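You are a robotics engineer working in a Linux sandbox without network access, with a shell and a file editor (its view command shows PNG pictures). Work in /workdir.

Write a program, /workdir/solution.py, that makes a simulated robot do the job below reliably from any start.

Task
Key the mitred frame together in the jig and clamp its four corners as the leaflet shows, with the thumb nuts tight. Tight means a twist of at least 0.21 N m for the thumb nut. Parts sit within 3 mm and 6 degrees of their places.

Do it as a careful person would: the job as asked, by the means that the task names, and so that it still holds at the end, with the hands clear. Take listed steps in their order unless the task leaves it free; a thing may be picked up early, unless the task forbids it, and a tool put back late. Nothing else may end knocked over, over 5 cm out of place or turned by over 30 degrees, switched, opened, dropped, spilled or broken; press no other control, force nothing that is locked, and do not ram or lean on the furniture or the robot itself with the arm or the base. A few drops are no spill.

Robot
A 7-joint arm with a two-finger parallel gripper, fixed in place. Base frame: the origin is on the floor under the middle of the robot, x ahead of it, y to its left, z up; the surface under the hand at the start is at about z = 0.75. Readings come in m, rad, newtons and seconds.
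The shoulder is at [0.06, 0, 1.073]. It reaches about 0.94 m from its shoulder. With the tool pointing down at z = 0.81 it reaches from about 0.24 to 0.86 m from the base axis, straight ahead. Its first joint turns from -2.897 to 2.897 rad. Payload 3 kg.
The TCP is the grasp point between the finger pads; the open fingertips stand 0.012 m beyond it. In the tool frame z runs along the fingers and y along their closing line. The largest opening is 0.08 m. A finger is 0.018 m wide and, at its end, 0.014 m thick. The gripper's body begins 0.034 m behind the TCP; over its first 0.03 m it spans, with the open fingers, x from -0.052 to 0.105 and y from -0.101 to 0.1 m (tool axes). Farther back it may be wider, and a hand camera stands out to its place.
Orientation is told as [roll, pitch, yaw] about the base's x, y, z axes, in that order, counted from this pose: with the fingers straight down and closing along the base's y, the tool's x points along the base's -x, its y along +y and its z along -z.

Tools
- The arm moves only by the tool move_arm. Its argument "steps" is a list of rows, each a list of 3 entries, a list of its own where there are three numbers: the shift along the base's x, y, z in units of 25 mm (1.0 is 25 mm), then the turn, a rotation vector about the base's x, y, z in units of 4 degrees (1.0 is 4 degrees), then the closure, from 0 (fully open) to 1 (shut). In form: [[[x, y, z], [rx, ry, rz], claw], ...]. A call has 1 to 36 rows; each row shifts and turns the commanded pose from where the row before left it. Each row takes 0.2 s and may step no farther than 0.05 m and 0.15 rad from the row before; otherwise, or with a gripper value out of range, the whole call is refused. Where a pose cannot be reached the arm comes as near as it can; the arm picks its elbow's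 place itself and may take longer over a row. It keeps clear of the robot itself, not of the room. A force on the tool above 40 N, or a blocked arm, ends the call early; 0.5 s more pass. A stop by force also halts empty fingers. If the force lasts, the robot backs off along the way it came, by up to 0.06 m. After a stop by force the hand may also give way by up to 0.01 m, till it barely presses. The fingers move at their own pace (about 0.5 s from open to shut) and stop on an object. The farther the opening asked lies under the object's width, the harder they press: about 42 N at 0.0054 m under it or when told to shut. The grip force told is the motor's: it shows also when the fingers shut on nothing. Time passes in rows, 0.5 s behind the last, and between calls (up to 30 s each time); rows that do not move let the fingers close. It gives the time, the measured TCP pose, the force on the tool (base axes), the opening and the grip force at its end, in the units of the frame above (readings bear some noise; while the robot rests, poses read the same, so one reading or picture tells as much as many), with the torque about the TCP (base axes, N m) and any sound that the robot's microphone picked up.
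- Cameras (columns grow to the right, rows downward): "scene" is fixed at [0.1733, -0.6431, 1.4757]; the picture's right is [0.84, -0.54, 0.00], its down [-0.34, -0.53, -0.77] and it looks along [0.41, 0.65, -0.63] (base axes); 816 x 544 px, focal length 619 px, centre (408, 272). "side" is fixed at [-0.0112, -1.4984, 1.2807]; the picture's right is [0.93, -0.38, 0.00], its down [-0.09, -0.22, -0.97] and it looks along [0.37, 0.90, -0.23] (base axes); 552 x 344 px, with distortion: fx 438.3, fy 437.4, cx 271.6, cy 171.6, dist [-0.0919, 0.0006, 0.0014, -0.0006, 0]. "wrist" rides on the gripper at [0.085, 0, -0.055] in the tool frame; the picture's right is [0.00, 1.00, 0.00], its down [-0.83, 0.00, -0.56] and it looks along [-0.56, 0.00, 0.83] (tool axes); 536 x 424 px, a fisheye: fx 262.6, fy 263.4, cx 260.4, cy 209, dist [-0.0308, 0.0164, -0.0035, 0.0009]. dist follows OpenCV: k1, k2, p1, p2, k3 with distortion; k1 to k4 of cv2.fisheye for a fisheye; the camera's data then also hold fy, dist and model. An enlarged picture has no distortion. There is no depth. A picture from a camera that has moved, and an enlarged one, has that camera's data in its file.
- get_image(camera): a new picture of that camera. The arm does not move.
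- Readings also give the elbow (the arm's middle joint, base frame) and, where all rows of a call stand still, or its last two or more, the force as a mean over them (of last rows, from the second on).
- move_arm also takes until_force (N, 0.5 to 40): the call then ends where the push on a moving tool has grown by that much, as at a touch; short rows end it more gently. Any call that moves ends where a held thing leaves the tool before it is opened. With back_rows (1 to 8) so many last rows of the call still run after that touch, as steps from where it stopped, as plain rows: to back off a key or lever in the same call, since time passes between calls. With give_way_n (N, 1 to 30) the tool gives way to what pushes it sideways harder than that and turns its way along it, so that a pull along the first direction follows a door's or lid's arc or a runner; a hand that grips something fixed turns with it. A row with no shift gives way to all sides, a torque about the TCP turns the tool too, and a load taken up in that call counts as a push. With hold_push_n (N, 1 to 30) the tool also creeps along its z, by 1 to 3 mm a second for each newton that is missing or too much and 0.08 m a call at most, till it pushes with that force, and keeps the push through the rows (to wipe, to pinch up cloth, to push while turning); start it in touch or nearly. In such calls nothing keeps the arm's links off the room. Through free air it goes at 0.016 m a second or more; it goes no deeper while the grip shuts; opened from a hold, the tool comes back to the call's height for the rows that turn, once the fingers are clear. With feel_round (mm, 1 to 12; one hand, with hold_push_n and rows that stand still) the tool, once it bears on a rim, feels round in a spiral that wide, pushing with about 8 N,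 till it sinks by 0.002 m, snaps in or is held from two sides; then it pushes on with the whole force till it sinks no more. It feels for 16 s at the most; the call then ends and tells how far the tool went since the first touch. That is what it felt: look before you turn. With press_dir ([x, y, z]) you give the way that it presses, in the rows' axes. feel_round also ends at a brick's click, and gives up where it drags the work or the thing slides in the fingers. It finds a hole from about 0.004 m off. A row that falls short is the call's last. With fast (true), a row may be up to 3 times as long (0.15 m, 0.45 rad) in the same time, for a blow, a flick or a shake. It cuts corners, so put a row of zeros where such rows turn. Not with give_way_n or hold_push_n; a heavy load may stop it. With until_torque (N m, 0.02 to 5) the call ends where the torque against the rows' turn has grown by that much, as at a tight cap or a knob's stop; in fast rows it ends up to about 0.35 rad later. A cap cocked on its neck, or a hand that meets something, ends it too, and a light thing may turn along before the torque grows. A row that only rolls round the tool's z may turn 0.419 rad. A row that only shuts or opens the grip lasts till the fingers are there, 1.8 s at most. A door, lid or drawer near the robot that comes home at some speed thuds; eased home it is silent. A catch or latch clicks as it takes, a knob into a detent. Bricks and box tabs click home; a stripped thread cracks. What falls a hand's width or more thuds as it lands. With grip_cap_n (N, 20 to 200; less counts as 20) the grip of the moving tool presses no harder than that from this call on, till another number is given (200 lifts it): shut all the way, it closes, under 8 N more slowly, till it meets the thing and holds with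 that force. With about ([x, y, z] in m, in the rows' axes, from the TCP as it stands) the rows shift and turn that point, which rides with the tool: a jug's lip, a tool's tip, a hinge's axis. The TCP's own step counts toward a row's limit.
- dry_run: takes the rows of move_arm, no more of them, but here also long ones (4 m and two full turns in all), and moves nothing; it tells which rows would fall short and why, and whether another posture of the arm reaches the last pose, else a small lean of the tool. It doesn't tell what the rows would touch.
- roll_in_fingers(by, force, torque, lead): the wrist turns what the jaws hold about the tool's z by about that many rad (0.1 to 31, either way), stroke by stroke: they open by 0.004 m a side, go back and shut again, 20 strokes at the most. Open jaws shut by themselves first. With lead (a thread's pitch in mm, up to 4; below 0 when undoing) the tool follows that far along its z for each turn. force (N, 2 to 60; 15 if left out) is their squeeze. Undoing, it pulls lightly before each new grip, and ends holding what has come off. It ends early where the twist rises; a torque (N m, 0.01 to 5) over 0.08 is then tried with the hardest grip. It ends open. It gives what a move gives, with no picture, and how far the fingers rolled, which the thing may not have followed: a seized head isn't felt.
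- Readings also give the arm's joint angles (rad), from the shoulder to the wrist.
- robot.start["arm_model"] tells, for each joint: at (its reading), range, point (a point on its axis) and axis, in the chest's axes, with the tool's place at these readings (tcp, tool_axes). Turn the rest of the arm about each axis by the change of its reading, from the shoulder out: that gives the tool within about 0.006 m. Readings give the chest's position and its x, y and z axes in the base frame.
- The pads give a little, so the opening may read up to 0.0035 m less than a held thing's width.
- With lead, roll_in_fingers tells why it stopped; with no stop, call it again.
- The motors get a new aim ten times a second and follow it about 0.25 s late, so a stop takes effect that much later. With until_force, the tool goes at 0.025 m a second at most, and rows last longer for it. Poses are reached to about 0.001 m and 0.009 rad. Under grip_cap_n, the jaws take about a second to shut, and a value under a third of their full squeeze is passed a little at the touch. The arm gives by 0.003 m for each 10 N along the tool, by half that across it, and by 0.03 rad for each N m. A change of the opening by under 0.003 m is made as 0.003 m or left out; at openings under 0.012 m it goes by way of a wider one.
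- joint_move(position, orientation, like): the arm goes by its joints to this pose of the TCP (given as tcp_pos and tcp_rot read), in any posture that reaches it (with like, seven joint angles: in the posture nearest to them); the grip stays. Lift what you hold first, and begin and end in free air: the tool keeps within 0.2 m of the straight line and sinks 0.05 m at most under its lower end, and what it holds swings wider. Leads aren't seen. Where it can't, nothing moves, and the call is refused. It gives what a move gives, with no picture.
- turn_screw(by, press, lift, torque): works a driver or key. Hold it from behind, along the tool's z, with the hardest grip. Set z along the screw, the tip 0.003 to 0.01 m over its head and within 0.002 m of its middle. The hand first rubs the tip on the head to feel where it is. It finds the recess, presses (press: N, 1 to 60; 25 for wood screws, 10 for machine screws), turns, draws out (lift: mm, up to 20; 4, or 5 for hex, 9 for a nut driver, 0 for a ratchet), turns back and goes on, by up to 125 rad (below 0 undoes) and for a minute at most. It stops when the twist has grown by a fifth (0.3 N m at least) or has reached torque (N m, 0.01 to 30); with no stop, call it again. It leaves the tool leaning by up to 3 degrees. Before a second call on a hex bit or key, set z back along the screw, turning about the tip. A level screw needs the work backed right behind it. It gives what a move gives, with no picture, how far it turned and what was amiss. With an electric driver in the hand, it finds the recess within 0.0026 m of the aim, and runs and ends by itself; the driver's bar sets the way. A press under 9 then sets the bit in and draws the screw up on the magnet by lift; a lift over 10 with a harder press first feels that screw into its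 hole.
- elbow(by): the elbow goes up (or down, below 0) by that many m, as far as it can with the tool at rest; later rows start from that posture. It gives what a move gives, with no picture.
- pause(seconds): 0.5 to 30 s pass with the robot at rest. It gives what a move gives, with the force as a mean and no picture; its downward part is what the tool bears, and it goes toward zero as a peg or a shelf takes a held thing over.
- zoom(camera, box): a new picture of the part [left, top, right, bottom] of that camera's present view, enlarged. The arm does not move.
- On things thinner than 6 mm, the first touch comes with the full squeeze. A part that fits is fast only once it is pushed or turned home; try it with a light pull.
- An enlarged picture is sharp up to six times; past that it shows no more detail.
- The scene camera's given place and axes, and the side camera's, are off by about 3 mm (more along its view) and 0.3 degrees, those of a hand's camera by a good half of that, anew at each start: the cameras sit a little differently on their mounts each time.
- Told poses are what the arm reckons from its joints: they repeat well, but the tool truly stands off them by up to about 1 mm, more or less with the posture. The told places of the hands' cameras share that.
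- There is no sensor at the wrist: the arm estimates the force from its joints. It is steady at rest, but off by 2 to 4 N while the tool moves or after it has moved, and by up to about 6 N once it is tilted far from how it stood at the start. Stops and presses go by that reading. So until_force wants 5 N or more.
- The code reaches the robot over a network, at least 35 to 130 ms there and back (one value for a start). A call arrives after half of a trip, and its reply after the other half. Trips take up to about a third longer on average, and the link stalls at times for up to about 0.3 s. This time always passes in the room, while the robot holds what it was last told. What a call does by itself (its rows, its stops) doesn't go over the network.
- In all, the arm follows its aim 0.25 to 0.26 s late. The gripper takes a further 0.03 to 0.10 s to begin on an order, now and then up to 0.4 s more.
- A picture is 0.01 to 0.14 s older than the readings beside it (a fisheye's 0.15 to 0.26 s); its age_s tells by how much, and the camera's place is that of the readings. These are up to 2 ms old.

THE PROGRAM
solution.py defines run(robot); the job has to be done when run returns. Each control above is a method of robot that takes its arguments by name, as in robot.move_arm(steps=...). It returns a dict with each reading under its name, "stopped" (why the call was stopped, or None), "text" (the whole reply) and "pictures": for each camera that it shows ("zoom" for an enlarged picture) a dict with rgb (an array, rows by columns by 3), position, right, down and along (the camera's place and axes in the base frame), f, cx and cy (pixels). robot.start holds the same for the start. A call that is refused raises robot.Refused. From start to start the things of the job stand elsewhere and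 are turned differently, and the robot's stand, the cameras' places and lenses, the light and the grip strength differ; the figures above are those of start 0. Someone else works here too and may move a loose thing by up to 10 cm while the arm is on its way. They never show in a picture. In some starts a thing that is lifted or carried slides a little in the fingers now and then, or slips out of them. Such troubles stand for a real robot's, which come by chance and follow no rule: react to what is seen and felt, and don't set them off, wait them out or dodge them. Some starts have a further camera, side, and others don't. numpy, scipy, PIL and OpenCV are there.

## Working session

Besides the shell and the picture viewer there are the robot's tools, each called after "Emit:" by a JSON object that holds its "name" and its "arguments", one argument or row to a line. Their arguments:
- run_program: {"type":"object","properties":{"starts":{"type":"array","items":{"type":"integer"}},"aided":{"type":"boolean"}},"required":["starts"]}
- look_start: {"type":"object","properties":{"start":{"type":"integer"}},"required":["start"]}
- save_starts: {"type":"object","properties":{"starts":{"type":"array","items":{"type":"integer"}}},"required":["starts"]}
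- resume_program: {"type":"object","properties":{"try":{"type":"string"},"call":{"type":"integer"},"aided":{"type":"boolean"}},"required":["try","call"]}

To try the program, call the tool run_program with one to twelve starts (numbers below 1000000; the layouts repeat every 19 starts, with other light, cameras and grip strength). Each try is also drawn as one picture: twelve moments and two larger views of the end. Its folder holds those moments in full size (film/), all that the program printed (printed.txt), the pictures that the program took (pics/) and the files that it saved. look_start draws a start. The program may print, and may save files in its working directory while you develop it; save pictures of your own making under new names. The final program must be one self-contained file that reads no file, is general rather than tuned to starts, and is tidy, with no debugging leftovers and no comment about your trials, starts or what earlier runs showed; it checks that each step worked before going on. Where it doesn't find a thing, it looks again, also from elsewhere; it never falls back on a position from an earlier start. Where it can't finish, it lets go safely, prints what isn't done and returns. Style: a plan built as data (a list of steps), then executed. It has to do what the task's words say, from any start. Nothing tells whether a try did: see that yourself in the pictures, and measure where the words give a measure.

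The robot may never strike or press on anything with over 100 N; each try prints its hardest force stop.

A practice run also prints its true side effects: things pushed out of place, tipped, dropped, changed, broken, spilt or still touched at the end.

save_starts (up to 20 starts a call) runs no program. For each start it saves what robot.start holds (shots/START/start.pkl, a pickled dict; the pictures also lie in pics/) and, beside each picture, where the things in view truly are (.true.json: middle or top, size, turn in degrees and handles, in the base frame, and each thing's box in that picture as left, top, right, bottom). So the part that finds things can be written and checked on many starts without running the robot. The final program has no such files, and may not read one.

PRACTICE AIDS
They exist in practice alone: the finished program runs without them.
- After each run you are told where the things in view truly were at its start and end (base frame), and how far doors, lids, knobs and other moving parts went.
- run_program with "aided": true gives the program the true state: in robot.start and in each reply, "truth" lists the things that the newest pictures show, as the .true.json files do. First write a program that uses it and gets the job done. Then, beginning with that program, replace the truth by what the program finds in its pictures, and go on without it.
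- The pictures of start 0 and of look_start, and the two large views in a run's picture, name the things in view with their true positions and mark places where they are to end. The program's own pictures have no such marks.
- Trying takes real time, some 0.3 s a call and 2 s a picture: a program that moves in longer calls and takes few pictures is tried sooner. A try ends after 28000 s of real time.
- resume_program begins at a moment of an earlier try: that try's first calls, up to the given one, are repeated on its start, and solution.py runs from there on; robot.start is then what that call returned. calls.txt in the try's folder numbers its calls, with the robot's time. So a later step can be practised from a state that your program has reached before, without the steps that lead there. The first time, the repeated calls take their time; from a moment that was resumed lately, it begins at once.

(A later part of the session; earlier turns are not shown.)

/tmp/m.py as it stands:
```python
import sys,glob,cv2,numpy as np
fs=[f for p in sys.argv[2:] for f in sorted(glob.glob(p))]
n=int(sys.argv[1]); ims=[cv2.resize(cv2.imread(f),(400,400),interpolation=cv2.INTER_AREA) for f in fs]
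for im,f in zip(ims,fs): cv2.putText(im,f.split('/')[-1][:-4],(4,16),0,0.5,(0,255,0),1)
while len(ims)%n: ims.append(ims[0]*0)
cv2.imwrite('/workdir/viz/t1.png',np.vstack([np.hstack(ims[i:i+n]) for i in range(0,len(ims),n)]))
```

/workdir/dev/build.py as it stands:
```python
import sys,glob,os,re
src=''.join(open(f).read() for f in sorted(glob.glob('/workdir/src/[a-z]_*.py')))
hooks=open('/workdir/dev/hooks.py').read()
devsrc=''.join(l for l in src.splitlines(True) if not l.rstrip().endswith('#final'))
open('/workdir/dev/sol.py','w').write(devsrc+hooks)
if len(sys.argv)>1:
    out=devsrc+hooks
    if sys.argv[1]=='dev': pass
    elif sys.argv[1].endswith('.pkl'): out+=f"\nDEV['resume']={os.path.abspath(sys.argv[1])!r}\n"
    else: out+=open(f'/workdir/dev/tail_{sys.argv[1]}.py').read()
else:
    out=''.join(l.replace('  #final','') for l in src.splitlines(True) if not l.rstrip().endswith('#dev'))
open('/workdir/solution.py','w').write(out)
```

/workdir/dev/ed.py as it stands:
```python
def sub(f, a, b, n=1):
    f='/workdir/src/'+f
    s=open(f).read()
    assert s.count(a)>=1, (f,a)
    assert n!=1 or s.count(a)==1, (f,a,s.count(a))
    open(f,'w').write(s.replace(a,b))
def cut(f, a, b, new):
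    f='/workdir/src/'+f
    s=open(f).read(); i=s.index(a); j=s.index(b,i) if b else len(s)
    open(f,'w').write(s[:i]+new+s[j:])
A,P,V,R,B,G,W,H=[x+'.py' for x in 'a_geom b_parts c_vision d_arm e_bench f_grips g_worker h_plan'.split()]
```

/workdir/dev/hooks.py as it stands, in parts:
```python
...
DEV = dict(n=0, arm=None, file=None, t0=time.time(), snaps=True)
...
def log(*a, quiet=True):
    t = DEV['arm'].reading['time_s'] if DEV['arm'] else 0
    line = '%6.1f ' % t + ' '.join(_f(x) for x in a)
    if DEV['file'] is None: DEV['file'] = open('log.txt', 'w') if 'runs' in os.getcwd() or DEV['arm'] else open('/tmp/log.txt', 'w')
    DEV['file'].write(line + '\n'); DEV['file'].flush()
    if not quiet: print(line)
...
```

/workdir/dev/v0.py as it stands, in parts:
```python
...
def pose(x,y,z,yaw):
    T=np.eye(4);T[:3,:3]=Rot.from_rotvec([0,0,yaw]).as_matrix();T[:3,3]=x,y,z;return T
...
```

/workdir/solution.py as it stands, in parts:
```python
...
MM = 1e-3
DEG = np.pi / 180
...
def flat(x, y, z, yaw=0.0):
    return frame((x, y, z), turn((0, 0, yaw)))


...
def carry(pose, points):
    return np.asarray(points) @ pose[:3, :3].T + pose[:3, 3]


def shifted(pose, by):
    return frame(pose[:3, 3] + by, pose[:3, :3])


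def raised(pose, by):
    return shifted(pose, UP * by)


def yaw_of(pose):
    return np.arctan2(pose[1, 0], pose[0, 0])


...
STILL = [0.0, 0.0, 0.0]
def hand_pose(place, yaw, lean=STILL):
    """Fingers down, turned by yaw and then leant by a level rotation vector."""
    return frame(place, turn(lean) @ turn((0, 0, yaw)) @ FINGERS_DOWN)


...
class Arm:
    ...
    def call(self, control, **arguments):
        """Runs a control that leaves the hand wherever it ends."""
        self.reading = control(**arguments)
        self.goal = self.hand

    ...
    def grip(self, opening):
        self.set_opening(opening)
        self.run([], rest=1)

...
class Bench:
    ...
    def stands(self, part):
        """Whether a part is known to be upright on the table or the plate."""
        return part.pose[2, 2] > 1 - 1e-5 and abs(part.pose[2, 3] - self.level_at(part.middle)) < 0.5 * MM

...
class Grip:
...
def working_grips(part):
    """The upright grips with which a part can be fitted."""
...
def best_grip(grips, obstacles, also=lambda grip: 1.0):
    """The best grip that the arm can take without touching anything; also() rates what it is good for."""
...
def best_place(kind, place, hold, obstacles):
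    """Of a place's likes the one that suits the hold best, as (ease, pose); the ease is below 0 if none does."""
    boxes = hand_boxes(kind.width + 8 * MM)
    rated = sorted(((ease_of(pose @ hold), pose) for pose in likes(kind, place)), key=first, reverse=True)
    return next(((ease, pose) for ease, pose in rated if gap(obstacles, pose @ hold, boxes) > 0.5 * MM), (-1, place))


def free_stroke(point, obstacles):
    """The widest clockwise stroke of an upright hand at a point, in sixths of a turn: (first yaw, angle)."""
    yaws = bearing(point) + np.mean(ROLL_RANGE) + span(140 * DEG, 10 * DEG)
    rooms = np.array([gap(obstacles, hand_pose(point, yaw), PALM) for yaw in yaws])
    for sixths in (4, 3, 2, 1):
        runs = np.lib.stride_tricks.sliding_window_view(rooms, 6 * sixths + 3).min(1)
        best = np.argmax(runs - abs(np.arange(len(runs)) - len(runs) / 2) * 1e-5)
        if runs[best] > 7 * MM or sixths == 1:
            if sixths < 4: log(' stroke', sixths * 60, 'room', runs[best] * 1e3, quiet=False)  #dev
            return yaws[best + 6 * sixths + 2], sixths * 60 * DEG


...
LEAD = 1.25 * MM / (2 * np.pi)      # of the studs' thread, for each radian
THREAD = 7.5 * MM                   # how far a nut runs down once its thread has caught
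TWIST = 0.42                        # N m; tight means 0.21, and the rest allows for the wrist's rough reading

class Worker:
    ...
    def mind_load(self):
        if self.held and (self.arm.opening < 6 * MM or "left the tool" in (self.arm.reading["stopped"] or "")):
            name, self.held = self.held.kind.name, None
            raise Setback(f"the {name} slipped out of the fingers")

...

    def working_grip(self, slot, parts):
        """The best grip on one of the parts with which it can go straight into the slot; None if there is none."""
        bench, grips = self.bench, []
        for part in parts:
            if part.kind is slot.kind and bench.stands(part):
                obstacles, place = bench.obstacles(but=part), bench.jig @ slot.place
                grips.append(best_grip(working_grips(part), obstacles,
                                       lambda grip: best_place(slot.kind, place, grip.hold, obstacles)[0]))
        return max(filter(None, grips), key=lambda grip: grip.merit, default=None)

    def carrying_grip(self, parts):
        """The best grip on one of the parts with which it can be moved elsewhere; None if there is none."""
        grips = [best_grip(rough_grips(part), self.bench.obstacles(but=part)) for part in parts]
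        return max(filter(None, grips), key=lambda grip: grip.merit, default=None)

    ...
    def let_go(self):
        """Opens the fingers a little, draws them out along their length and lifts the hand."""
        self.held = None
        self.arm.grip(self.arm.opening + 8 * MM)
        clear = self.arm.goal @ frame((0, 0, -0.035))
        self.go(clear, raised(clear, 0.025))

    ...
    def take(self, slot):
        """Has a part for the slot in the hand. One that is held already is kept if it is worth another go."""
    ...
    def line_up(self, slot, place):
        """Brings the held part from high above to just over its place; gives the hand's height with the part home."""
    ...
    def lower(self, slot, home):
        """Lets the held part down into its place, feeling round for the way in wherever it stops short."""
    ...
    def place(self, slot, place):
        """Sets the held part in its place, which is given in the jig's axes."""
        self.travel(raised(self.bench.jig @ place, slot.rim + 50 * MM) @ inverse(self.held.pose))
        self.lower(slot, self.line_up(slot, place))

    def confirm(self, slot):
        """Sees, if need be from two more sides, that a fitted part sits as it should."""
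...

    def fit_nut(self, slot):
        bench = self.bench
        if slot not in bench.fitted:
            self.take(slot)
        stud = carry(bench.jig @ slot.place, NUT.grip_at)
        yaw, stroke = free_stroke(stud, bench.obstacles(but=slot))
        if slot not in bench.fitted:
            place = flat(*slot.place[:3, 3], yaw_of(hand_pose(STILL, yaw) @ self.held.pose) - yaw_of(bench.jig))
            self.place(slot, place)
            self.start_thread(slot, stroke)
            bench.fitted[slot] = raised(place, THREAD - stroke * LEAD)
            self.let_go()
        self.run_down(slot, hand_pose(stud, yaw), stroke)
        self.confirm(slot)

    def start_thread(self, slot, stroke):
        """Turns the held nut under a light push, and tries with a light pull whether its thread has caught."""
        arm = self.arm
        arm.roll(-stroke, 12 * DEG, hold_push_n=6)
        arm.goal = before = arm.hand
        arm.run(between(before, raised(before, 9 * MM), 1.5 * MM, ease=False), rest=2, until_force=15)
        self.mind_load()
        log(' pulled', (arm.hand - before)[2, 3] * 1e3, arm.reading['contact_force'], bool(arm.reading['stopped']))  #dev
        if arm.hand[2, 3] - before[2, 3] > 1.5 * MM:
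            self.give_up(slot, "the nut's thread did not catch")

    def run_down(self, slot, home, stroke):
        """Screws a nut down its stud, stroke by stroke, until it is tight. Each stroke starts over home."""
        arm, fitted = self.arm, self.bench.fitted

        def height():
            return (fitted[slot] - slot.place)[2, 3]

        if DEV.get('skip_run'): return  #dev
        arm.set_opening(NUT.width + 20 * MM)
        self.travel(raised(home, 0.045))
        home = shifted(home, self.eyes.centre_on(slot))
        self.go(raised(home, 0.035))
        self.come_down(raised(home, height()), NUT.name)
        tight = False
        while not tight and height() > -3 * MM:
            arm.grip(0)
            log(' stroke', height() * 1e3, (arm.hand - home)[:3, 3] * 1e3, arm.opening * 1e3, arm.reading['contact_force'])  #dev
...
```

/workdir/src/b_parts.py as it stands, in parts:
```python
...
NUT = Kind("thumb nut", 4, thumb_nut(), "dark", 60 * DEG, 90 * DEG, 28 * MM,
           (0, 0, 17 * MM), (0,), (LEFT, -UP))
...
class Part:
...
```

```bash
cd /workdir && cat src/e_bench.py
```

```text
# --------------------------------------------------------------------------- what is known of the table

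LEAST_AREA = {"orange": 30e-4, "red": 8e-4, "dark": 2.4e-4}     # of a patch of colour that may be a part


class Bench:
    """The jig, the leaflet, the parts that lie about and the parts that are fitted."""

    def __init__(self):
        self.jig = self.leaflet = None
        self.loose = []
        self.fitted = {}        # for each filled slot, its part's pose in the jig's axes

    def stock(self, kind):
        return [part for part in self.loose if part.kind is kind]

    def neighbours(self, parts):
        """The other loose parts that lie within a finger's room of these."""
        points = bulk_of(part.body for part in parts)
        return [part for part in self.loose
                if part not in parts and gap(points, part.pose, part.kind.shape.extents[None]) < 0.024]

    def lacking(self):
        """The kinds of the parts that are not accounted for, one for each."""
        known = [part.kind for part in self.loose] + [slot.kind for slot in self.fitted]
        return [kind for kind in KINDS for _ in range(kind.count - known.count(kind))]

    def missing(self):
        """How many things are not accounted for."""
        return len(self.lacking()) + (self.leaflet is None)

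    def assembly(self, but=None):
        return [(slot.kind.shape, self.jig @ pose) for slot, pose in self.fitted.items() if slot is not but]

    def fixtures(self):
        fixed = [(JIG, self.jig), (STUDS, self.jig), (JIG_PLATE, self.jig), (LEAFLET, self.leaflet)]
        return [(shape, pose) for shape, pose in fixed if pose is not None]

    def bodies(self, but=None):
        """Everything on the table as (shape, pose), save one loose part or one slot's part."""
        return self.fixtures() + self.assembly(but) + [part.body for part in self.loose if part is not but]

    def hiders(self, point, eye, but=None):
        """The bodies that may stand between the eye and what is round a point."""
        way = unit(eye - point)
        return [(shape, pose) for shape, pose in self.bodies(but) if shape not in (JIG, LEAFLET)
                and np.linalg.norm(np.cross(carry(pose, shape.middle) - point, way)) < shape.radius + 0.06]

    def obstacles(self, but=None):
        return bulk_of(self.bodies(but))

    def on_table(self, points):
        x, y, _ = np.moveaxis(points, -1, 0)
        return (x > TABLE_FRONT) & (x < 1.07) & (abs(y - self.jig[1, 3]) < 0.615)

    def over_plate(self, point):
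        return (abs(carry(inverse(self.jig), point)[:2]) < JIG_PLATE.extents[:2, 1]).all()

    def level_at(self, point):
        """How high the table or the jig's plate is there."""
        return self.jig[2, 3] - (0 if self.over_plate(point) else PLATE)

    def stands(self, part):
        """Whether a part is known to be upright on the table or the plate."""
        return part.pose[2, 2] > 1 - 1e-5 and abs(part.pose[2, 3] - self.level_at(part.middle)) < 0.5 * MM

    def set_level(self, part):
        """Takes a part that is all but upright on the table or the plate to be just that."""
        shape, level = part.kind.shape, self.level_at(part.middle)
        foot = carry(part.pose, shape.corners[shape.corners[:, 2] == 0])
        if part.pose[2, 2] > 0.997 and abs(foot[:, 2] - level).max() < 2.7 * MM:
            part.pose = flat(*part.middle[:2], level, yaw_of(part.pose)) @ frame(-shape.middle * [1, 1, 0])

    def admits(self, part):
        """Whether a part could be where it seems to be: resting on something, and not sunk into anything."""
        core = part.middle + 0.7 * (part.bulk - part.middle)
        sunk = [core[:, 2] < TABLE, *(shape.holds(carry(inverse(pose), core)) for shape, pose in self.bodies())]
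        aloft = min(part.bulk[:, 2].min() - TABLE, gap(self.obstacles(), part.pose, part.kind.shape.extents[None]))
        return np.any(sunk, 0).mean() < 0.1 and aloft < 4 * MM

    def unexplained(self, top, colour):
        """Where a view from above has a colour that no known thing of that colour accounts for."""
        others = [JIG, JIG_PLATE, *(kind.shape for kind in KINDS if kind.colour != colour)]
        known = [body for body in self.bodies() if body[0] not in others]
        return top.colours[colour] & self.on_table(top.ground) & ~top.footprint(known, 4 * MM)

    def oddities(self, top):
        """The patches in a view that may be lacking parts, each as (spot, colour, depth)."""
        clear = np.linalg.norm(top.ground - top.eye, axis=2) < 0.56
        for body in [(JIG_PLATE, self.jig), *self.assembly()]:
            clear &= top.footprint([body], flanks=False) | ~top.footprint([body], 2 * MM)
        return [(top.ground[patch].mean(0), colour, top.depth(patch).max())
                for colour in {kind.colour for kind in self.lacking()}
                for patch in top.patches(self.unexplained(top, colour) & clear, min(0.7 * LEAST_AREA[colour], 6e-4))]


def bulk_of(bodies):
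    return np.vstack([np.zeros((0, 3))] + [carry(pose, shape.bulk) for shape, pose in bodies])


def gap(obstacles, pose, boxes, most=0.03):
    """The least distance from the obstacles to boxes whose extents are given in the pose's axes."""
    local = carry(inverse(pose), obstacles)
    local = local[((local > boxes[..., 0].min(0) - most) & (local < boxes[..., 1].max(0) + most)).all(1), None]
    outside = np.maximum(boxes[..., 0] - local, local - boxes[..., 1]).clip(0)
    return float(np.sqrt((outside ** 2).sum(2).min(initial=most ** 2)))


def room_for(obstacles, hand, opening):
    """The least distance from the table and the obstacles to the hand and the forearm."""
    wrist, boxes = wrist_of(hand), hand_boxes(opening)
    return min(lowest(hand, boxes) - TABLE, gap(obstacles, hand, boxes),
               gap(obstacles, flat(*wrist, bearing(wrist)), FOREARM))


def lowest(pose, boxes):
    return pose[2, 3] + (boxes * pose[2, :3, None]).min(2).sum(1).min()


def find_leaflet(top, jig):
    """The leaflet's pose, from the near edge of the white sheet behind the jig; None if it does not show."""
    white = top.colours["white"] & ~top.footprint([(JIG_PLATE, jig)], 6 * MM) & (top.ground[..., 0] > jig[0, 3])
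    sheet = np.any([np.zeros_like(white), *top.patches(white, 0.002)], 0)
    rows = np.flatnonzero(sheet.any(1))
    if len(rows) < 100:
        return None
    foot = top.on_level((rows, sheet[rows].argmax(1)), LEAFLET_FOOT)

    def along_line(yaw):
        local = carry(flat(0, 0, 0, -yaw), foot)
        near = abs(local[:, :1] - local[:, 0]) < 2.5 * MM
        return local[near[near.sum(1).argmax()]]

    yaw = max(span(0.5, 0.008), key=lambda yaw: len(along_line(yaw)))
    line = along_line(yaw)
    guess = flat(0, 0, 0, yaw) @ frame((line.min(0) + line.max(0)) / 2) @ LEAFLET_LEAN
    support, pose = fit_lying([top.source], LEAFLET, guess, [(JIG_PLATE, jig)], 12 * MM)
    return pose if support > 0.5 else None


def recognise(view, top, patch, colour, bench):
    """The part that best explains a patch of colour and an enlarged view of it, if one does."""
    middle = top.ground[patch].mean(0)
    depth = top.depth(patch)
    hiders = bench.hiders(middle, view.eye)
    found = []
    for kind in (kind for kind in KINDS if kind.colour == colour):
        every = 2 if kind.shape.radius > 0.05 else 1
        spots = top.ground[::every, ::every][depth[::every, ::every] > min(kind.core, depth.max() / 2)]
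        if len(spots):
            guess = frame([*(middle - kind.shape.middle)[:2], bench.level_at(middle)])
            support, pose = search_lying([view], kind.shape, guess, spots - middle, kind.period / 2,
                                         every * top.CELL, hiders)
            filled = top.colours[colour][top.footprint([(kind.shape, pose)])].mean()
            log('  patch', colour, middle, patch.sum(), kind.name, support, filled)  #dev
            if support > 0.55 and filled > (0.35 if colour == "dark" else 0.8):
                found.append(Part(kind, pose, support, doubtful=True))
    best = max(found, key=lambda part: part.support * part.kind.shape.radius ** 0.5, default=None)
    if best: snap(view, [best.body], 'id_%.2f' % best.support, hiders)  #dev
    return best


class Eyes:
    """Keeps the bench up to date with the hand's camera."""

    def __init__(self, arm, bench):
        self.arm, self.bench = arm, bench
        self.table_colour = TopView(arm.view_from(arm.lens)).table_colour

    def from_above(self):
        return TopView(self.arm.look(), self.table_colour)

    def spot_jig(self):
        """The jig's rough pose, from its green pad; None if it does not show."""
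        top = self.from_above()
        for patch in top.patches(top.colours["green"], 0.008):
            guess = flat(*top.on_level(patch, TABLE + PLATE + FENCE).mean(0)[:2], TABLE + PLATE)
            support, pose = search_lying([top.source], JIG, guess, square(0.03, 3 * MM), np.pi / 2, 3 * MM)
            log('jig', support, pose[:3, 3], yaw_of(pose))  #dev
            if support > 0.5:
                return pose
        return None

    def take_stock(self, near=0.5):
        """Checks the loose parts in view, as far as near, and adds new ones that stand upright; gives the view."""
        bench, top = self.bench, self.from_above()
        if bench.leaflet is None:
            bench.leaflet = find_leaflet(top, bench.jig)
        for part in list(bench.loose):
            if np.linalg.norm(part.middle - top.eye) < min(near, 0.42):
                self.still_there(part, top.source)
        close = bench.on_table(top.ground) & (np.linalg.norm(top.ground - top.eye, axis=2) < near + 0.06)
        free = close & ~top.footprint([body for body in bench.bodies() if body[0] is not JIG_PLATE], 4 * MM)
        for colour, least in LEAST_AREA.items():
            waiting = top.patches(top.colours[colour] & free, least)
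            while waiting:
                patch = waiting.pop(0)
                part = self.identify(top, patch, colour, near)
                if part:
                    bench.loose.append(part)
                    free &= ~top.footprint([part.body], 4 * MM)
                    if (patch & ~free).any():
                        waiting += top.patches(patch & free, least)
        return top

    def still_there(self, part, view):
        """Whether a picture leaves it possible that a loose part lies where it did; if not, it is struck off."""
        hiders = self.bench.hiders(part.middle, view.eye, part)
        shape, pose = part.body
        outline = shape.seen_from(carry(inverse(pose), view.eye))[2].sum()
        if len(view.edges(shape, pose, hiders, creases=False)[0]) > 0.6 * outline:
            support, found = fit_lying([view], shape, pose, hiders, 3 * MM)
            log('  still', part.kind.name, support, np.linalg.norm(found[:3, 3] - pose[:3, 3]) * 1e3)  #dev
            moved, distance = np.linalg.norm([carry(found, shape.middle), view.eye] - part.middle, axis=1)
            if support < min(0.27, 0.6 - distance) or moved > 4 * MM + distance / 100:
                log('gone', part.kind.name, part.middle, support, moved * 1e3, distance)  #dev
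                self.bench.loose.remove(part)
        return part in self.bench.loose

    def identify(self, top, patch, colour, near):
        """The upright part that a patch of colour shows, found in an enlarged picture; None if it shows none."""
        middle = top.ground[patch].mean(0)
        cut_off = cv2.dilate(patch.astype(np.uint8), np.ones((5, 5))) & ~top.valid
        thin = not cv2.erode(patch.astype(np.uint8), np.ones((5, 5))).any()
        if np.linalg.norm(middle - top.eye) > near or cut_off.sum() > 5 or thin:
            return None
        view = self.arm.zoom(top.ground[patch], 15 * MM)
        return recognise(view, top, patch, colour, self.bench)

    def pin_down(self, part):
        """Measures a loose part from close by; tells whether it is there, and strikes it off if not."""
        shape, pose = part.body
        view = self.arm.zoom(carry(pose, shape.corners), 8 * MM) if shape.radius < 0.05 else self.arm.look()
        hiders = self.bench.hiders(part.middle, view.eye, part)
        part.support, part.pose = search_lying([view], shape, pose, square(4 * MM, MM), 3 * DEG, MM, hiders)
        log('pin', part.kind.name, part.support, mv(part.pose @ inverse(pose), pose))  #dev
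        snap(view, [part.body], 'pin', hiders)  #dev
        if part.support < (0.6 if self.bench.stands(part) else 0.45):
            self.bench.loose.remove(part)
        return part in self.bench.loose

    def find_held(self, view, part):
        """The pose of the part in the hand. If it has slid, its pose in the hand's axes is set right too."""
        shape, pose = part.kind.shape, view.hand @ part.pose
        motion, part.support = fit([view], [(shape, pose)], view.hand, leeway(3, 1, 0.4, 0.3, 0.5, 1), reach=2.5 * MM)
        log(' held %.2f' % part.support, part.kind.name, mv(motion, view.hand), 'w', view.opening * 1e3)  #dev
        if part.support > 0.7:
            return motion @ pose
        dump('held', view, KINDS.index(part.kind), part.pose, self.bench)  #dev
        found = motion @ pose
        poses = [nudge(view.hand, leeway(pitch=angle / DEG)) @ pose for angle in span(0.5, 1.6 * MM / shape.radius)]
        shifts = grid(span(12 * MM, MM), [0], np.arange(-2, 13, 2) * MM) @ view.hand[:3, :3].T
        to_beat = part.support + 0.1
        for guess in scan([view], shape, poses, shifts, MM):
            motion, support = fit([view], [(shape, guess)], view.hand, leeway(3, 1, 3, 0.3, 3, 1))
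            log('  slid? %.2f' % support, mv(motion @ guess @ inverse(pose), view.hand))  #dev
            if support > to_beat:
                found, part.support, to_beat = motion @ guess, support, support
                part.pose = inverse(view.hand) @ found
        return found

    def centre_on(self, slot):
        """The level shift from where a nut on its stud is thought to be to where a new picture shows it."""
        bench = self.bench
        pose = bench.jig @ bench.fitted[slot]
        view = self.arm.zoom(carry(pose, NUT.shape.corners), 8 * MM)
        support, found = search_lying([view], NUT.shape, pose, square(3 * MM, MM), NUT.period / 2, MM)
        log(' centre', support, mv(found @ inverse(pose), pose))  #dev
        return (found - pose)[:3, 3] * (support > 0.6)

    def in_place(self, slot):
        """Whether a new picture shows a fitted part in its place."""
        bench, shape = self.bench, slot.kind.shape
        pose = bench.jig @ bench.fitted[slot]
        views = [self.arm.look()]
        if shape.radius < 0.05:
            views.append(self.arm.zoom(carry(pose, shape.corners), 25 * MM))
        others, studs = [(JIG, bench.jig), *bench.assembly(but=slot)], (STUDS, bench.jig)
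        shift, _ = fit(views, others, pose, leeway(1.5, 1.5, 0.4, 0.03, 0.03, 0.3), [(shape, pose), studs])
        hiders, pose = [(body, shift @ at) for body, at in [*others, studs]], shift @ pose
        swing = NUT.period / 2 if slot.kind is NUT else 0
        support, found = max(fit_lying(views, shape, pose, hiders),
                             search_lying(views, shape, pose, square(2 * MM, MM), swing, MM, hiders), key=first)
        log(' check', slot.name, 'jig %.2f' % _, 'part %.2f' % support, mv(found @ inverse(pose), pose))  #dev
        snap(views[-1], [(shape, found), *hiders[:-1]], 'check', hiders[-1:])  #dev
        off = np.linalg.norm(carry(found, shape.middle) - carry(pose, shape.middle))
        return support > 0.55 and off < 2.5 * MM and abs(turn_between(pose, found)[2]) < 5 * DEG + 2 * swing


def make_out(tops, views, spot, kinds, bench):
    """The part of one of these kinds that lies in any way near a spot, from views from several sides; or None."""
    size, colour = max(kind.shape.radius for kind in kinds), kinds[0].colour
    step = (3 if size < 0.03 else 4) * MM
    near = [(shape, pose) for shape, pose in bench.bodies()
            if shape is not LEAFLET and gap(spot[None], pose, shape.extents[None], 1) < size + 0.03]
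    hiders = [body for body in near if body[0] is not JIG]
    news = [bench.unexplained(top, colour) for top in tops]

    def round_about(guess, kind, swing):
        return search_lying(views, kind.shape, guess, square(6 * step, step / 2), swing, step / 1.5, hiders)[1:]

    def on_a_face(kind, up):
        guess = resting(kind.shape, up, spot, bench.level_at(spot))
        return round_about(guess, kind, kind.period / 2 if up[2] else np.pi)

    def on_the_frame(kind):
        guess = resting(kind.shape, UP, spot, bench.jig[2, 3] + THICK)
        return round_about(best_cover(tops, colour, news, kind.shape, guess), kind, kind.period / 2)

    def in_any_way(kind):
        hull = Hull(tops, colour, news, near, spot, size, step)
        return search_freely(views, kind, hull, hiders) if len(hull.blob) > 12 else []

    searches = [*((kind, partial(on_a_face, up=UP)) for kind in kinds),
                *((kind, on_the_frame) for kind in kinds if bench.fitted and any(body[0] is JIG for body in near)),
                *((kind, partial(on_a_face, up=up)) for kind in kinds for up in kind.tipped),
                *((kind, in_any_way) for kind in kinds)]
    best = Part(kinds[0], frame(spot))
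    for kind, search in searches:
        for guess in search(kind):
            _, pose = fit_freely(views, kind.shape, guess, hiders, 2 * MM)
            part = Part(kind, pose, agreement(views, kind.shape, pose, hiders))
            log('  option', kind.name, '%.2f' % part.support, pose[2, :3], bench.admits(part))  #dev
            if part.support > best.support and bench.admits(part):
                best = part
        if best.support > (0.75 if best.kind.two_sided else 0.85):
            break
    log('make out', best.kind.name, best.support, best.middle, 'up', best.pose[2, :3])  #dev
    for view in views: snap(view, [best.body], 'stray_%.2f' % best.support, hiders)  #dev
    bench.set_level(best)
    return best if best.support > 0.48 else None
```

```bash
cd /workdir && python3 /tmp/m.py 3 'runs/036_start66/snaps/107*' 'runs/036_start66/snaps/11[1-4]*' && grep -n "checkpoint" runs/036_start66/log.txt | tail -8; sed -n 95,177p src/b_parts.py
```

```text
281: 435.0 checkpoint 320 fit the near left hold-down real 351.682
315: 517.7 checkpoint 369 fit the near right hold-down real 431.598
343: 588.4 checkpoint 414 screw on the far left thumb nut real 511.517
378: 752.5 checkpoint 507 screw on the far right thumb nut real 656.892
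480:1074.4 checkpoint 685 screw on the near left thumb nut real 892.842
512:1239.6 checkpoint 775 screw on the near right thumb nut real 1034.618
546:1401.5 checkpoint 867 put down what is held real 1176.235
547:1401.5 checkpoint 867 move clear real 1176.235
KINDS = (LONG, SHORT, KEY, HOLD_DOWN, NUT)


@dataclass(eq=False)
class Part:
    kind: Kind
    pose: np.ndarray
    support: float = 0.0    # how much of its outline the last picture confirmed
    tried: tuple = ()       # the holds that have failed on it; once it is held, the places that have
    doubtful: bool = False  # it looks upright from one side, but it may have tumbled

    @property
    def body(self):
        return self.kind.shape, self.pose

    @property
    def middle(self):
        return carry(self.pose, self.kind.shape.middle)

    @property
    def bulk(self):
        return carry(self.pose, self.kind.shape.bulk)


# --------------------------------------------------------------------------- the hand

FINGERS_DOWN = np.diag([-1.0, 1.0, -1.0])
FULL_OPENING = 0.08
FINGERTIP = 12 * MM
MOUNT = frame((0.085, 0, -0.055), turn((0, -np.arctan2(0.085, 0.125), 0)) @ turn((0, 0, np.pi / 2)))
PALM = np.array([((-24, 24), (-101, 101), (-62, -34)), ((-33, 33), (-104, 104), (-105, -62)),
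                 ((-53, -24), (-25, 25), (-100, -40)), ((73, 112), (-15, 15), (-88, -46)),
                 ((33, 80), (-7, 7), (-110, -62)), ((-50, 50), (-95, 95), (-160, -105))]) * MM
FOREARM = np.array([((-150, 50), (-90, 90), (-52, 50))]) * MM    # from the wrist, with x away from the shoulder


def finger_boxes(opening):
    """The fingers' extents (x, y, z) in tool axes: first the two tips, then their two shanks."""
    return [np.array([(-wide, wide), sorted(side * (opening / MM / 2 + np.array(thick))), long]) * MM
            for wide, thick, long in ((9, (0, 14), (-9, 12)), (10.5, (5, 26), (-36, -9))) for side in (1, -1)]


def hand_shape(opening):
    """What the hand hides from its own camera."""
    grown = np.array([-1, 1]) * 1.2 * MM
    fingers = [box(*(extents + grown)) for extents in finger_boxes(opening)]
    return Shape(fingers + [box((-0.021, 0.021), (-0.105, 0.105), (-0.06, -0.0355))], step=1)


def hand_boxes(opening):
    return np.array([*PALM, *finger_boxes(opening)])


# --------------------------------------------------------------------------- where the parts go

@dataclass(eq=False)
class Slot:
    name: str
    kind: Kind
    place: np.ndarray   # the part's pose in the jig's axes
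    rim: float          # how far above its place the part can first strike something
    play: float         # how well it has to be lined up
    short: float = 2 * MM   # how far above its place it may stop when it is let down


def make_slots():
    """All slots, in the leaflet's order."""
    x, y = FRAME - WIDTH / 2
    eased = frame((0, -0.2 * MM, 0))
    slots = [Slot("far long moulding", LONG, flat(x, 0, 0, 90 * DEG) @ eased, FENCE, 0.5 * MM),
             Slot("near long moulding", LONG, flat(-x, 0, 0, -90 * DEG) @ eased, FENCE, 0.5 * MM),
             Slot("left short moulding", SHORT, flat(0, y, 0, 180 * DEG) @ eased, THICK, 0.5 * MM),
             Slot("right short moulding", SHORT, flat(0, -y, 0, 0) @ eased, THICK, 0.5 * MM)]
    for kind, at, z, yaw, rim, play in ((KEY, np.array([x, y]), 0, 90 * DEG, THICK, 0.35 * MM),
                                        (HOLD_DOWN, STUD + 0.4 * MM, 0, 180 * DEG, STUD_TOP, 0.4 * MM),
                                        (NUT, STUD, HOLD_DOWN_TOP, 0, STUD_TOP - HOLD_DOWN_TOP, 0.4 * MM)):
        for signs, corner in zip(CORNERS, ("far left", "far right", "near left", "near right")):
            place = flat(*at * signs, z, np.arctan2(signs[1], signs[0]) + yaw)
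            slots.append(Slot(f"{corner} {kind.name}", kind, place, rim, play, (9 if kind is NUT else 2) * MM))
    return slots


SLOTS = make_slots()
```

View /workdir/viz/t1.png

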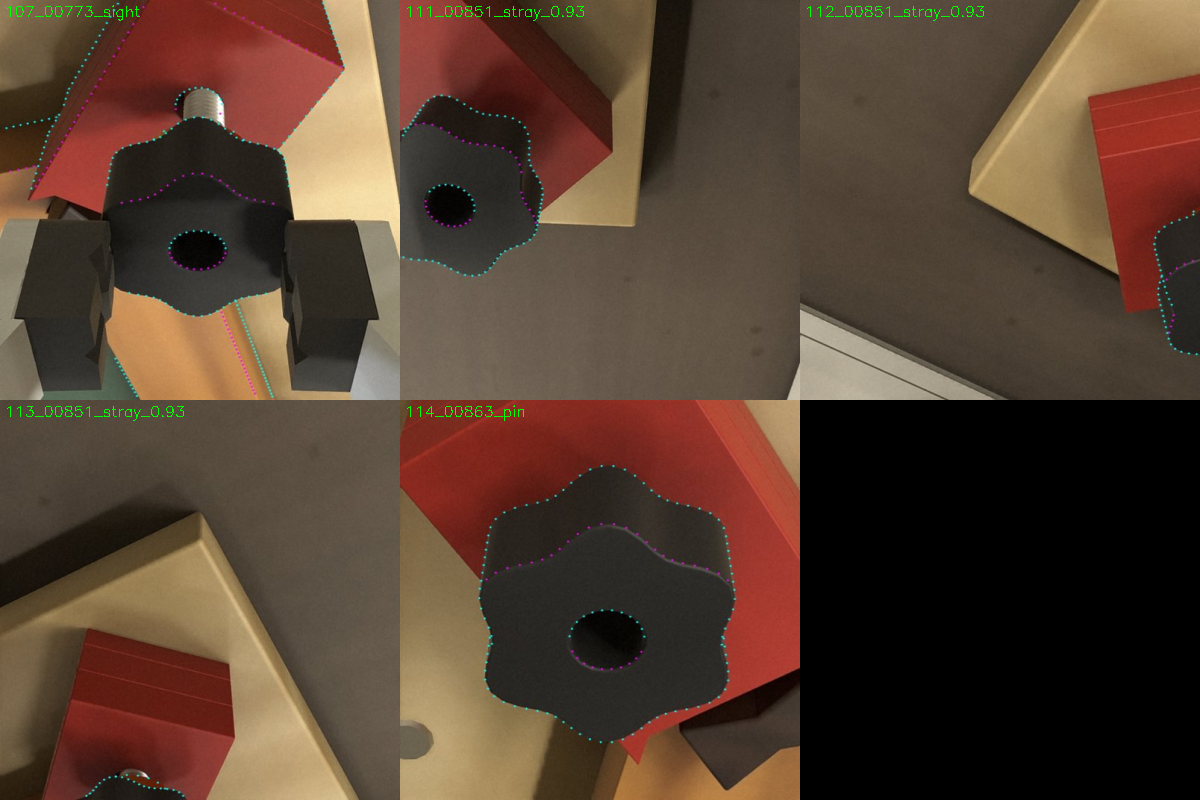

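```bash
cd /workdir && sed -n 1,94p src/b_parts.py | grep -n "NUT\|def \|class " ; python3 - <<'E'
import sys; sys.path.insert(0,'/workdir/dev')
from ed import *
sub(B,'''    def set_level(self, part):
''','''    def on_stud(self, part, slot):
        """Whether a part is a nut that sits upright on the slot's stud."""
        off = (part.pose - self.jig @ slot.place)[:3, 3]
        return part.kind is slot.kind is NUT and part.pose[2, 2] > 0.99 and all(abs(off) < [2 * MM, 2 * MM, 11 * MM])

    def set_level(self, part):
''')
sub(G,'''def free_stroke(point, obstacles):
    """The widest clockwise stroke of an upright hand at a point, in sixths of a turn: (first yaw, angle)."""
''','''def free_stroke(place, obstacles):
    """The widest clockwise stroke on a nut in its place, in sixths of a turn: (the hand's first pose, angle)."""
    point = carry(place, NUT.grip_at)
''')
sub(G,'''            return yaws[best + 6 * sixths + 2], sixths * 60 * DEG''','''            return hand_pose(point, yaws[best + 6 * sixths + 2]), sixths * 60 * DEG''')
cut(W,'''    def working_grip(self, slot, parts):''','''    def carrying_grip''','''    def working_grip(self, slot, parts):
        """The best grip on one of the parts with which it can go straight into the slot; None if there is none."""
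        bench, place, grips = self.bench, self.bench.jig @ slot.place, []
        for part in parts:
            obstacles = bench.obstacles(but=part)
            if bench.on_stud(part, slot):
                hand = shifted(free_stroke(place, obstacles)[0], (part.pose - place)[:3, 3])
                return Grip(part, hand, NUT.width, NUT.width + 5 * MM, 0, opening=NUT_OPENING)
            if part.kind is slot.kind and bench.stands(part):
                grips.append(best_grip(working_grips(part), obstacles,
                                       lambda grip: best_place(slot.kind, place, grip.hold, obstacles)[0]))
        return max(filter(None, grips), key=lambda grip: grip.merit, default=None)

''')
cut(W,'''    def fit_nut(self, slot):''','''    def start_thread''','''    def fit_nut(self, slot):
        """Sets a nut on the slot's stud, unless one has dropped onto it, and screws it tight."""
        bench = self.bench
        if slot not in bench.fitted:
            self.take(slot)
        home, stroke = free_stroke(bench.jig @ slot.place, bench.obstacles(but=slot))
        if slot not in bench.fitted:
            place = flat(*slot.place[:3, 3], yaw_of(home @ self.held.pose) - yaw_of(bench.jig))
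            if not bench.on_stud(Part(NUT, self.arm.hand @ self.held.pose), slot):
                self.place(slot, place)
            self.start_thread(slot, stroke)
            bench.fitted[slot] = raised(place, THREAD - stroke * LEAD)
            self.let_go()
        self.run_down(slot, home, stroke)
        self.confirm(slot)

''')
sub(W,'NUT.width + 20 * MM','NUT_OPENING',2)
sub(W,'''TWIST = 0.42 ''','''NUT_OPENING = NUT.width + 20 * MM   # of the fingers, when they turn back round a nut
TWIST = 0.42 ''')
E
grep -n "NUT" src/b_parts.py; python3 dev/build.py runs/036_start66/ck/507.pkl; tail -3 solution.py; sed -n 520,560p runs/036_start66/calls.txt
```

```text
17:def moulding(half_length):
26:def butterfly_key():
31:def hold_down():
38:def thumb_nut():
45:def jig_prisms():
62:class Kind:
75:    def two_sided(self):
80:    def core(self):
93:NUT = Kind("thumb nut", 4, thumb_nut(), "dark", 60 * DEG, 90 * DEG, 28 * MM,
93:NUT = Kind("thumb nut", 4, thumb_nut(), "dark", 60 * DEG, 90 * DEG, 28 * MM,
95:KINDS = (LONG, SHORT, KEY, HOLD_DOWN, NUT)
170:                                        (NUT, STUD, HOLD_DOWN_TOP, 0, STUD_TOP - HOLD_DOWN_TOP, 0.4 * MM)):
173:            slots.append(Slot(f"{corner} {kind.name}", kind, place, rim, play, (9 if kind is NUT else 2) * MM))
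    else: log('no drag', part.kind.name, part.middle)

DEV['resume']='/workdir/runs/036_start66/ck/507.pkl'
520 769.7 s get_image
521 769.8 s zoom
522 771.5 s move_arm
523 771.5 s get_image
524 771.8 s zoom
525 773.5 s move_arm
526 773.6 s get_image
527 773.7 s zoom
528 775.7 s move_arm
529 782.3 s move_arm
530 782.4 s get_image
531 784.8 s move_arm
532 784.9 s get_image
533 785.0 s zoom
534 788.6 s move_arm
535 788.7 s get_image
536 788.9 s zoom
537 793.3 s move_arm
538 793.4 s get_image
539 796.9 s move_arm
540 796.9 s get_image
541 802.4 s move_arm
542 802.5 s get_image
543 802.6 s zoom
544 805.7 s move_arm
545 805.8 s get_image
546 805.9 s zoom
547 811.1 s move_arm
548 811.2 s get_image
549 811.3 s zoom
550 816.3 s move_arm
551 816.4 s get_image
552 816.5 s zoom
553 821.5 s move_arm
554 821.6 s get_image
555 821.7 s zoom
556 840.0 s move_arm
557 841.2 s move_arm
558 841.2 s get_image
559 841.4 s zoom
560 846.4 s move_arm
```

Emit:
{"name": "resume_program", "arguments": {
  "try": "036_start66",
  "call": 507
}}

```text
start 66: the program crashed; ended at 753 s after 0 calls; force stops 0; side effects: none; picture: runs/037_start66/film.png
truly, at the start (base frame, m): long mitred moulding middle [0.58, 0.224, 0.759], turned -162.0 degrees; short mitred moulding middle [0.63, 0.541, 0.759], turned 149.0 degrees; long mitred moulding middle [0.512, 0.351, 0.759], turned -174.0 degrees; short mitred moulding middle [0.78, 0.354, 0.759], turned 154.0 degrees; butterfly key middle [0.829, -0.181, 0.764], turned 162.0 degrees; corner hold-down middle [0.606, -0.489, 0.765], turned -159.0 degrees; butterfly key middle [0.438, -0.209, 0.764], turned 73.0 degrees; corner hold-down middle [0.777, -0.469, 0.765], turned -4.0 degrees; butterfly key middle [0.805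, -0.261, 0.764], turned 173.0 degrees; corner hold-down middle [0.415, -0.308, 0.765], turned 84.0 degrees; butterfly key middle [0.828, -0.222, 0.764], turned -1.0 degrees; corner hold-down middle [0.825, -0.382, 0.765], turned 127.0 degrees; thumb nut middle [0.544, -0.249, 0.759], turned -104.0 degrees; thumb nut middle [0.375, -0.101, 0.759], turned -140.0 degrees; thumb nut middle [0.602, -0.235, 0.759], turned 146.0 degrees; thumb nut middle [0.689, -0.359, 0.759], turned -3.0 degrees
truly, at the end (base frame, m): long mitred moulding middle [0.593, 0.001, 0.777], turned -90.0 degrees; short mitred moulding middle [0.665, 0.102, 0.777], turned 180.0 degrees; long mitred moulding middle [0.737, 0.0, 0.777], turned 90.0 degrees; short mitred moulding middle [0.666, -0.102, 0.777], turned 0.0 degrees; butterfly key middle [0.593, 0.102, 0.782], turned 43.0 degrees; corner hold-down middle [0.765, 0.129, 0.783], turned -135.0 degrees; butterfly key middle [0.738, 0.102, 0.782], turned 135.0 degrees; corner hold-down middle [0.565, -0.129, 0.783], turned 45.0 degrees; butterfly key middle [0.737, -0.102, 0.782], turned -136.0 degrees; corner hold-down middle [0.764, -0.128, 0.783], turned 135.0 degrees; butterfly key middle [0.594, -0.102, 0.782], turned 136.0 degrees; corner hold-down middle [0.566, 0.129, 0.783], turned -45.0 degrees; thumb nut middle [0.544, -0.249, 0.759], turned -104.0 degrees; thumb nut middle [0.375, -0.101, 0.759], turned -140.0 degrees; thumb nut middle [0.602, -0.235, 0.759], turned 146.0 degrees; thumb nut middle [0.771, 0.136, 0.807], turned 150.0 degrees
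Traceback (most recent call last):
  File "solution.py", line 2026, in run
    worker = Worker(robot)
  File "solution.py", line 1554, in __init__
    self.arm, self.bench = Arm(robot), Bench()
                           ~~~^^^^^^^
  File "solution.py", line 892, in __init__
    self.lens = robot.start["pictures"]["wrist"]
                ~~~~~~~~~~~~~~~~~~~~~~~^^^^^^^^^
KeyError: 'wrist'
```

```bash
cd /workdir && python3 - <<'E'
import sys; sys.path.insert(0,'/workdir/dev')
from ed import *
sub(H,'''    worker = Worker(robot)
''','''    worker = Worker(robot)  #final
''')
E
python3 dev/build.py runs/036_start66/ck/507.pkl; echo "DEV['last']=16" >> solution.py; tail -3 solution.py
```

```text
DEV['resume']='/workdir/runs/036_start66/ck/507.pkl'
DEV['last']=16
```

Emit:
{"name": "resume_program", "arguments": {
  "try": "036_start66",
  "call": 507
}}

```text
start 66: the program ran to its end; ended at 927 s after 96 calls; force stops 0; side effects: none; picture: runs/038_start66/film.png
truly, at the start (base frame, m): long mitred moulding middle [0.58, 0.224, 0.759], turned -162.0 degrees; short mitred moulding middle [0.63, 0.541, 0.759], turned 149.0 degrees; long mitred moulding middle [0.512, 0.351, 0.759], turned -174.0 degrees; short mitred moulding middle [0.78, 0.354, 0.759], turned 154.0 degrees; butterfly key middle [0.829, -0.181, 0.764], turned 162.0 degrees; corner hold-down middle [0.606, -0.489, 0.765], turned -159.0 degrees; butterfly key middle [0.438, -0.209, 0.764], turned 73.0 degrees; corner hold-down middle [0.777, -0.469, 0.765], turned -4.0 degrees; butterfly key middle [0.805, -0.261, 0.764], turned 173.0 degrees; corner hold-down middle [0.415, -0.308, 0.765], turned 84.0 degrees; butterfly key middle [0.828, -0.222, 0.764], turned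 -1.0 degrees; corner hold-down middle [0.825, -0.382, 0.765], turned 127.0 degrees; thumb nut middle [0.544, -0.249, 0.759], turned -104.0 degrees; thumb nut middle [0.375, -0.101, 0.759], turned -140.0 degrees; thumb nut middle [0.602, -0.235, 0.759], turned 146.0 degrees; thumb nut middle [0.689, -0.359, 0.759], turned -3.0 degrees
truly, at the end (base frame, m): long mitred moulding middle [0.593, 0.001, 0.777], turned -90.0 degrees; short mitred moulding middle [0.665, 0.102, 0.777], turned 180.0 degrees; long mitred moulding middle [0.737, 0.0, 0.777], turned 90.0 degrees; short mitred moulding middle [0.666, -0.102, 0.777], turned 0.0 degrees; butterfly key middle [0.593, 0.102, 0.782], turned 43.0 degrees; corner hold-down middle [0.765, 0.129, 0.783], turned -135.0 degrees; butterfly key middle [0.738, 0.102, 0.782], turned 135.0 degrees; corner hold-down middle [0.565, -0.129, 0.783], turned 45.0 degrees; butterfly key middle [0.737, -0.102, 0.782], turned -136.0 degrees; corner hold-down middle [0.764, -0.128, 0.783], turned 135.0 degrees; butterfly key middle [0.594, -0.102, 0.782], turned 136.0 degrees; corner hold-down middle [0.566, 0.129, 0.783], turned -45.0 degrees; thumb nut middle [0.544, -0.249, 0.759], turned -104.0 degrees; thumb nut middle [0.375, -0.101, 0.759], turned -140.0 degrees; thumb nut middle [0.771, -0.136, 0.807], turned -171.0 degrees; thumb nut middle [0.771, 0.136, 0.807], turned 150.0 degrees
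Done.
```

```bash
cd /workdir && cat dev/tail_drops.py && cat >> dev/hooks.py <<'E'
def dev_lined(w, slot):
    """Practice drops just over the place."""
    if slot.kind.name not in DEV.get('over', ()) or slot in DEV.setdefault('let fall', []): return
    DEV['let fall'].append(slot)
    a = w.arm
    c = 1 - (a.opening + 0.008) / 0.08
    a.call(a.robot.move_arm, steps=[[STILL, STILL, c], [STILL, STILL, c], [[0, 0, 1], STILL, c], [STILL, STILL, 1], [STILL, STILL, 1], [STILL, STILL, 1]])
    log('LET FALL', slot.name)
    w.mind_load()
E
python3 - <<'E'
import sys; sys.path.insert(0,'/workdir/dev')
from ed import *
sub(W,'''        self.lower(slot, self.line_up(slot, place))
''','''        self.lower(slot, self.line_up(slot, place))  #final
        home = self.line_up(slot, place); dev_lined(self, slot); self.lower(slot, home)  #dev
''')
E
python3 dev/build.py runs/036_start66/ck/507.pkl; echo "DEV['over']=['thumb nut']" >> solution.py; tail -3 solution.py
```

```text
import json
DEV.update(json.load(open('/workdir/dev/conf.json')))

DEV['resume']='/workdir/runs/036_start66/ck/507.pkl'
DEV['over']=['thumb nut']
```

Emit:
{"name": "resume_program", "arguments": {
  "try": "036_start66",
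  "call": 507
}}

```text
start 66: the program ran to its end; ended at 1600 s after 447 calls; force stops 0; side effects: none; picture: runs/039_start66/film.png
truly, at the start (base frame, m): long mitred moulding middle [0.58, 0.224, 0.759], turned -162.0 degrees; short mitred moulding middle [0.63, 0.541, 0.759], turned 149.0 degrees; long mitred moulding middle [0.512, 0.351, 0.759], turned -174.0 degrees; short mitred moulding middle [0.78, 0.354, 0.759], turned 154.0 degrees; butterfly key middle [0.829, -0.181, 0.764], turned 162.0 degrees; corner hold-down middle [0.606, -0.489, 0.765], turned -159.0 degrees; butterfly key middle [0.438, -0.209, 0.764], turned 73.0 degrees; corner hold-down middle [0.777, -0.469, 0.765], turned -4.0 degrees; butterfly key middle [0.805, -0.261, 0.764], turned 173.0 degrees; corner hold-down middle [0.415, -0.308, 0.765], turned 84.0 degrees; butterfly key middle [0.828, -0.222, 0.764], turned -1.0 degrees; corner hold-down middle [0.825, -0.382, 0.765], turned 127.0 degrees; thumb nut middle [0.544, -0.249, 0.759], turned -104.0 degrees; thumb nut middle [0.375, -0.101, 0.759], turned -140.0 degrees; thumb nut middle [0.602, -0.235, 0.759], turned 146.0 degrees; thumb nut middle [0.689, -0.359, 0.759], turned -3.0 degrees
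truly, at the end (base frame, m): long mitred moulding middle [0.593, 0.001, 0.777], turned -90.0 degrees; short mitred moulding middle [0.665, 0.102, 0.777], turned 180.0 degrees; long mitred moulding middle [0.737, 0.0, 0.777], turned 90.0 degrees; short mitred moulding middle [0.666, -0.102, 0.777], turned 0.0 degrees; butterfly key middle [0.593, 0.102, 0.782], turned 43.0 degrees; corner hold-down middle [0.765, 0.129, 0.783], turned -135.0 degrees; butterfly key middle [0.738, 0.102, 0.782], turned 135.0 degrees; corner hold-down middle [0.565, -0.129, 0.783], turned 45.0 degrees; butterfly key middle [0.737, -0.102, 0.782], turned -136.0 degrees; corner hold-down middle [0.764, -0.128, 0.783], turned 135.0 degrees; butterfly key middle [0.594, -0.102, 0.782], turned 136.0 degrees; corner hold-down middle [0.566, 0.129, 0.783], turned -45.0 degrees; thumb nut middle [0.559, 0.136, 0.807], turned -21.0 degrees; thumb nut middle [0.771, -0.136, 0.807], turned 15.0 degrees; thumb nut middle [0.559, -0.136, 0.807], turned -51.0 degrees; thumb nut middle [0.771, 0.136, 0.807], turned 150.0 degrees
screw on the far right thumb nut: the thumb nut slipped out of the fingers
screw on the near left thumb nut: the thumb nut slipped out of the fingers
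screw on the near right thumb nut: the thumb nut slipped out of the fingers
Done.
```

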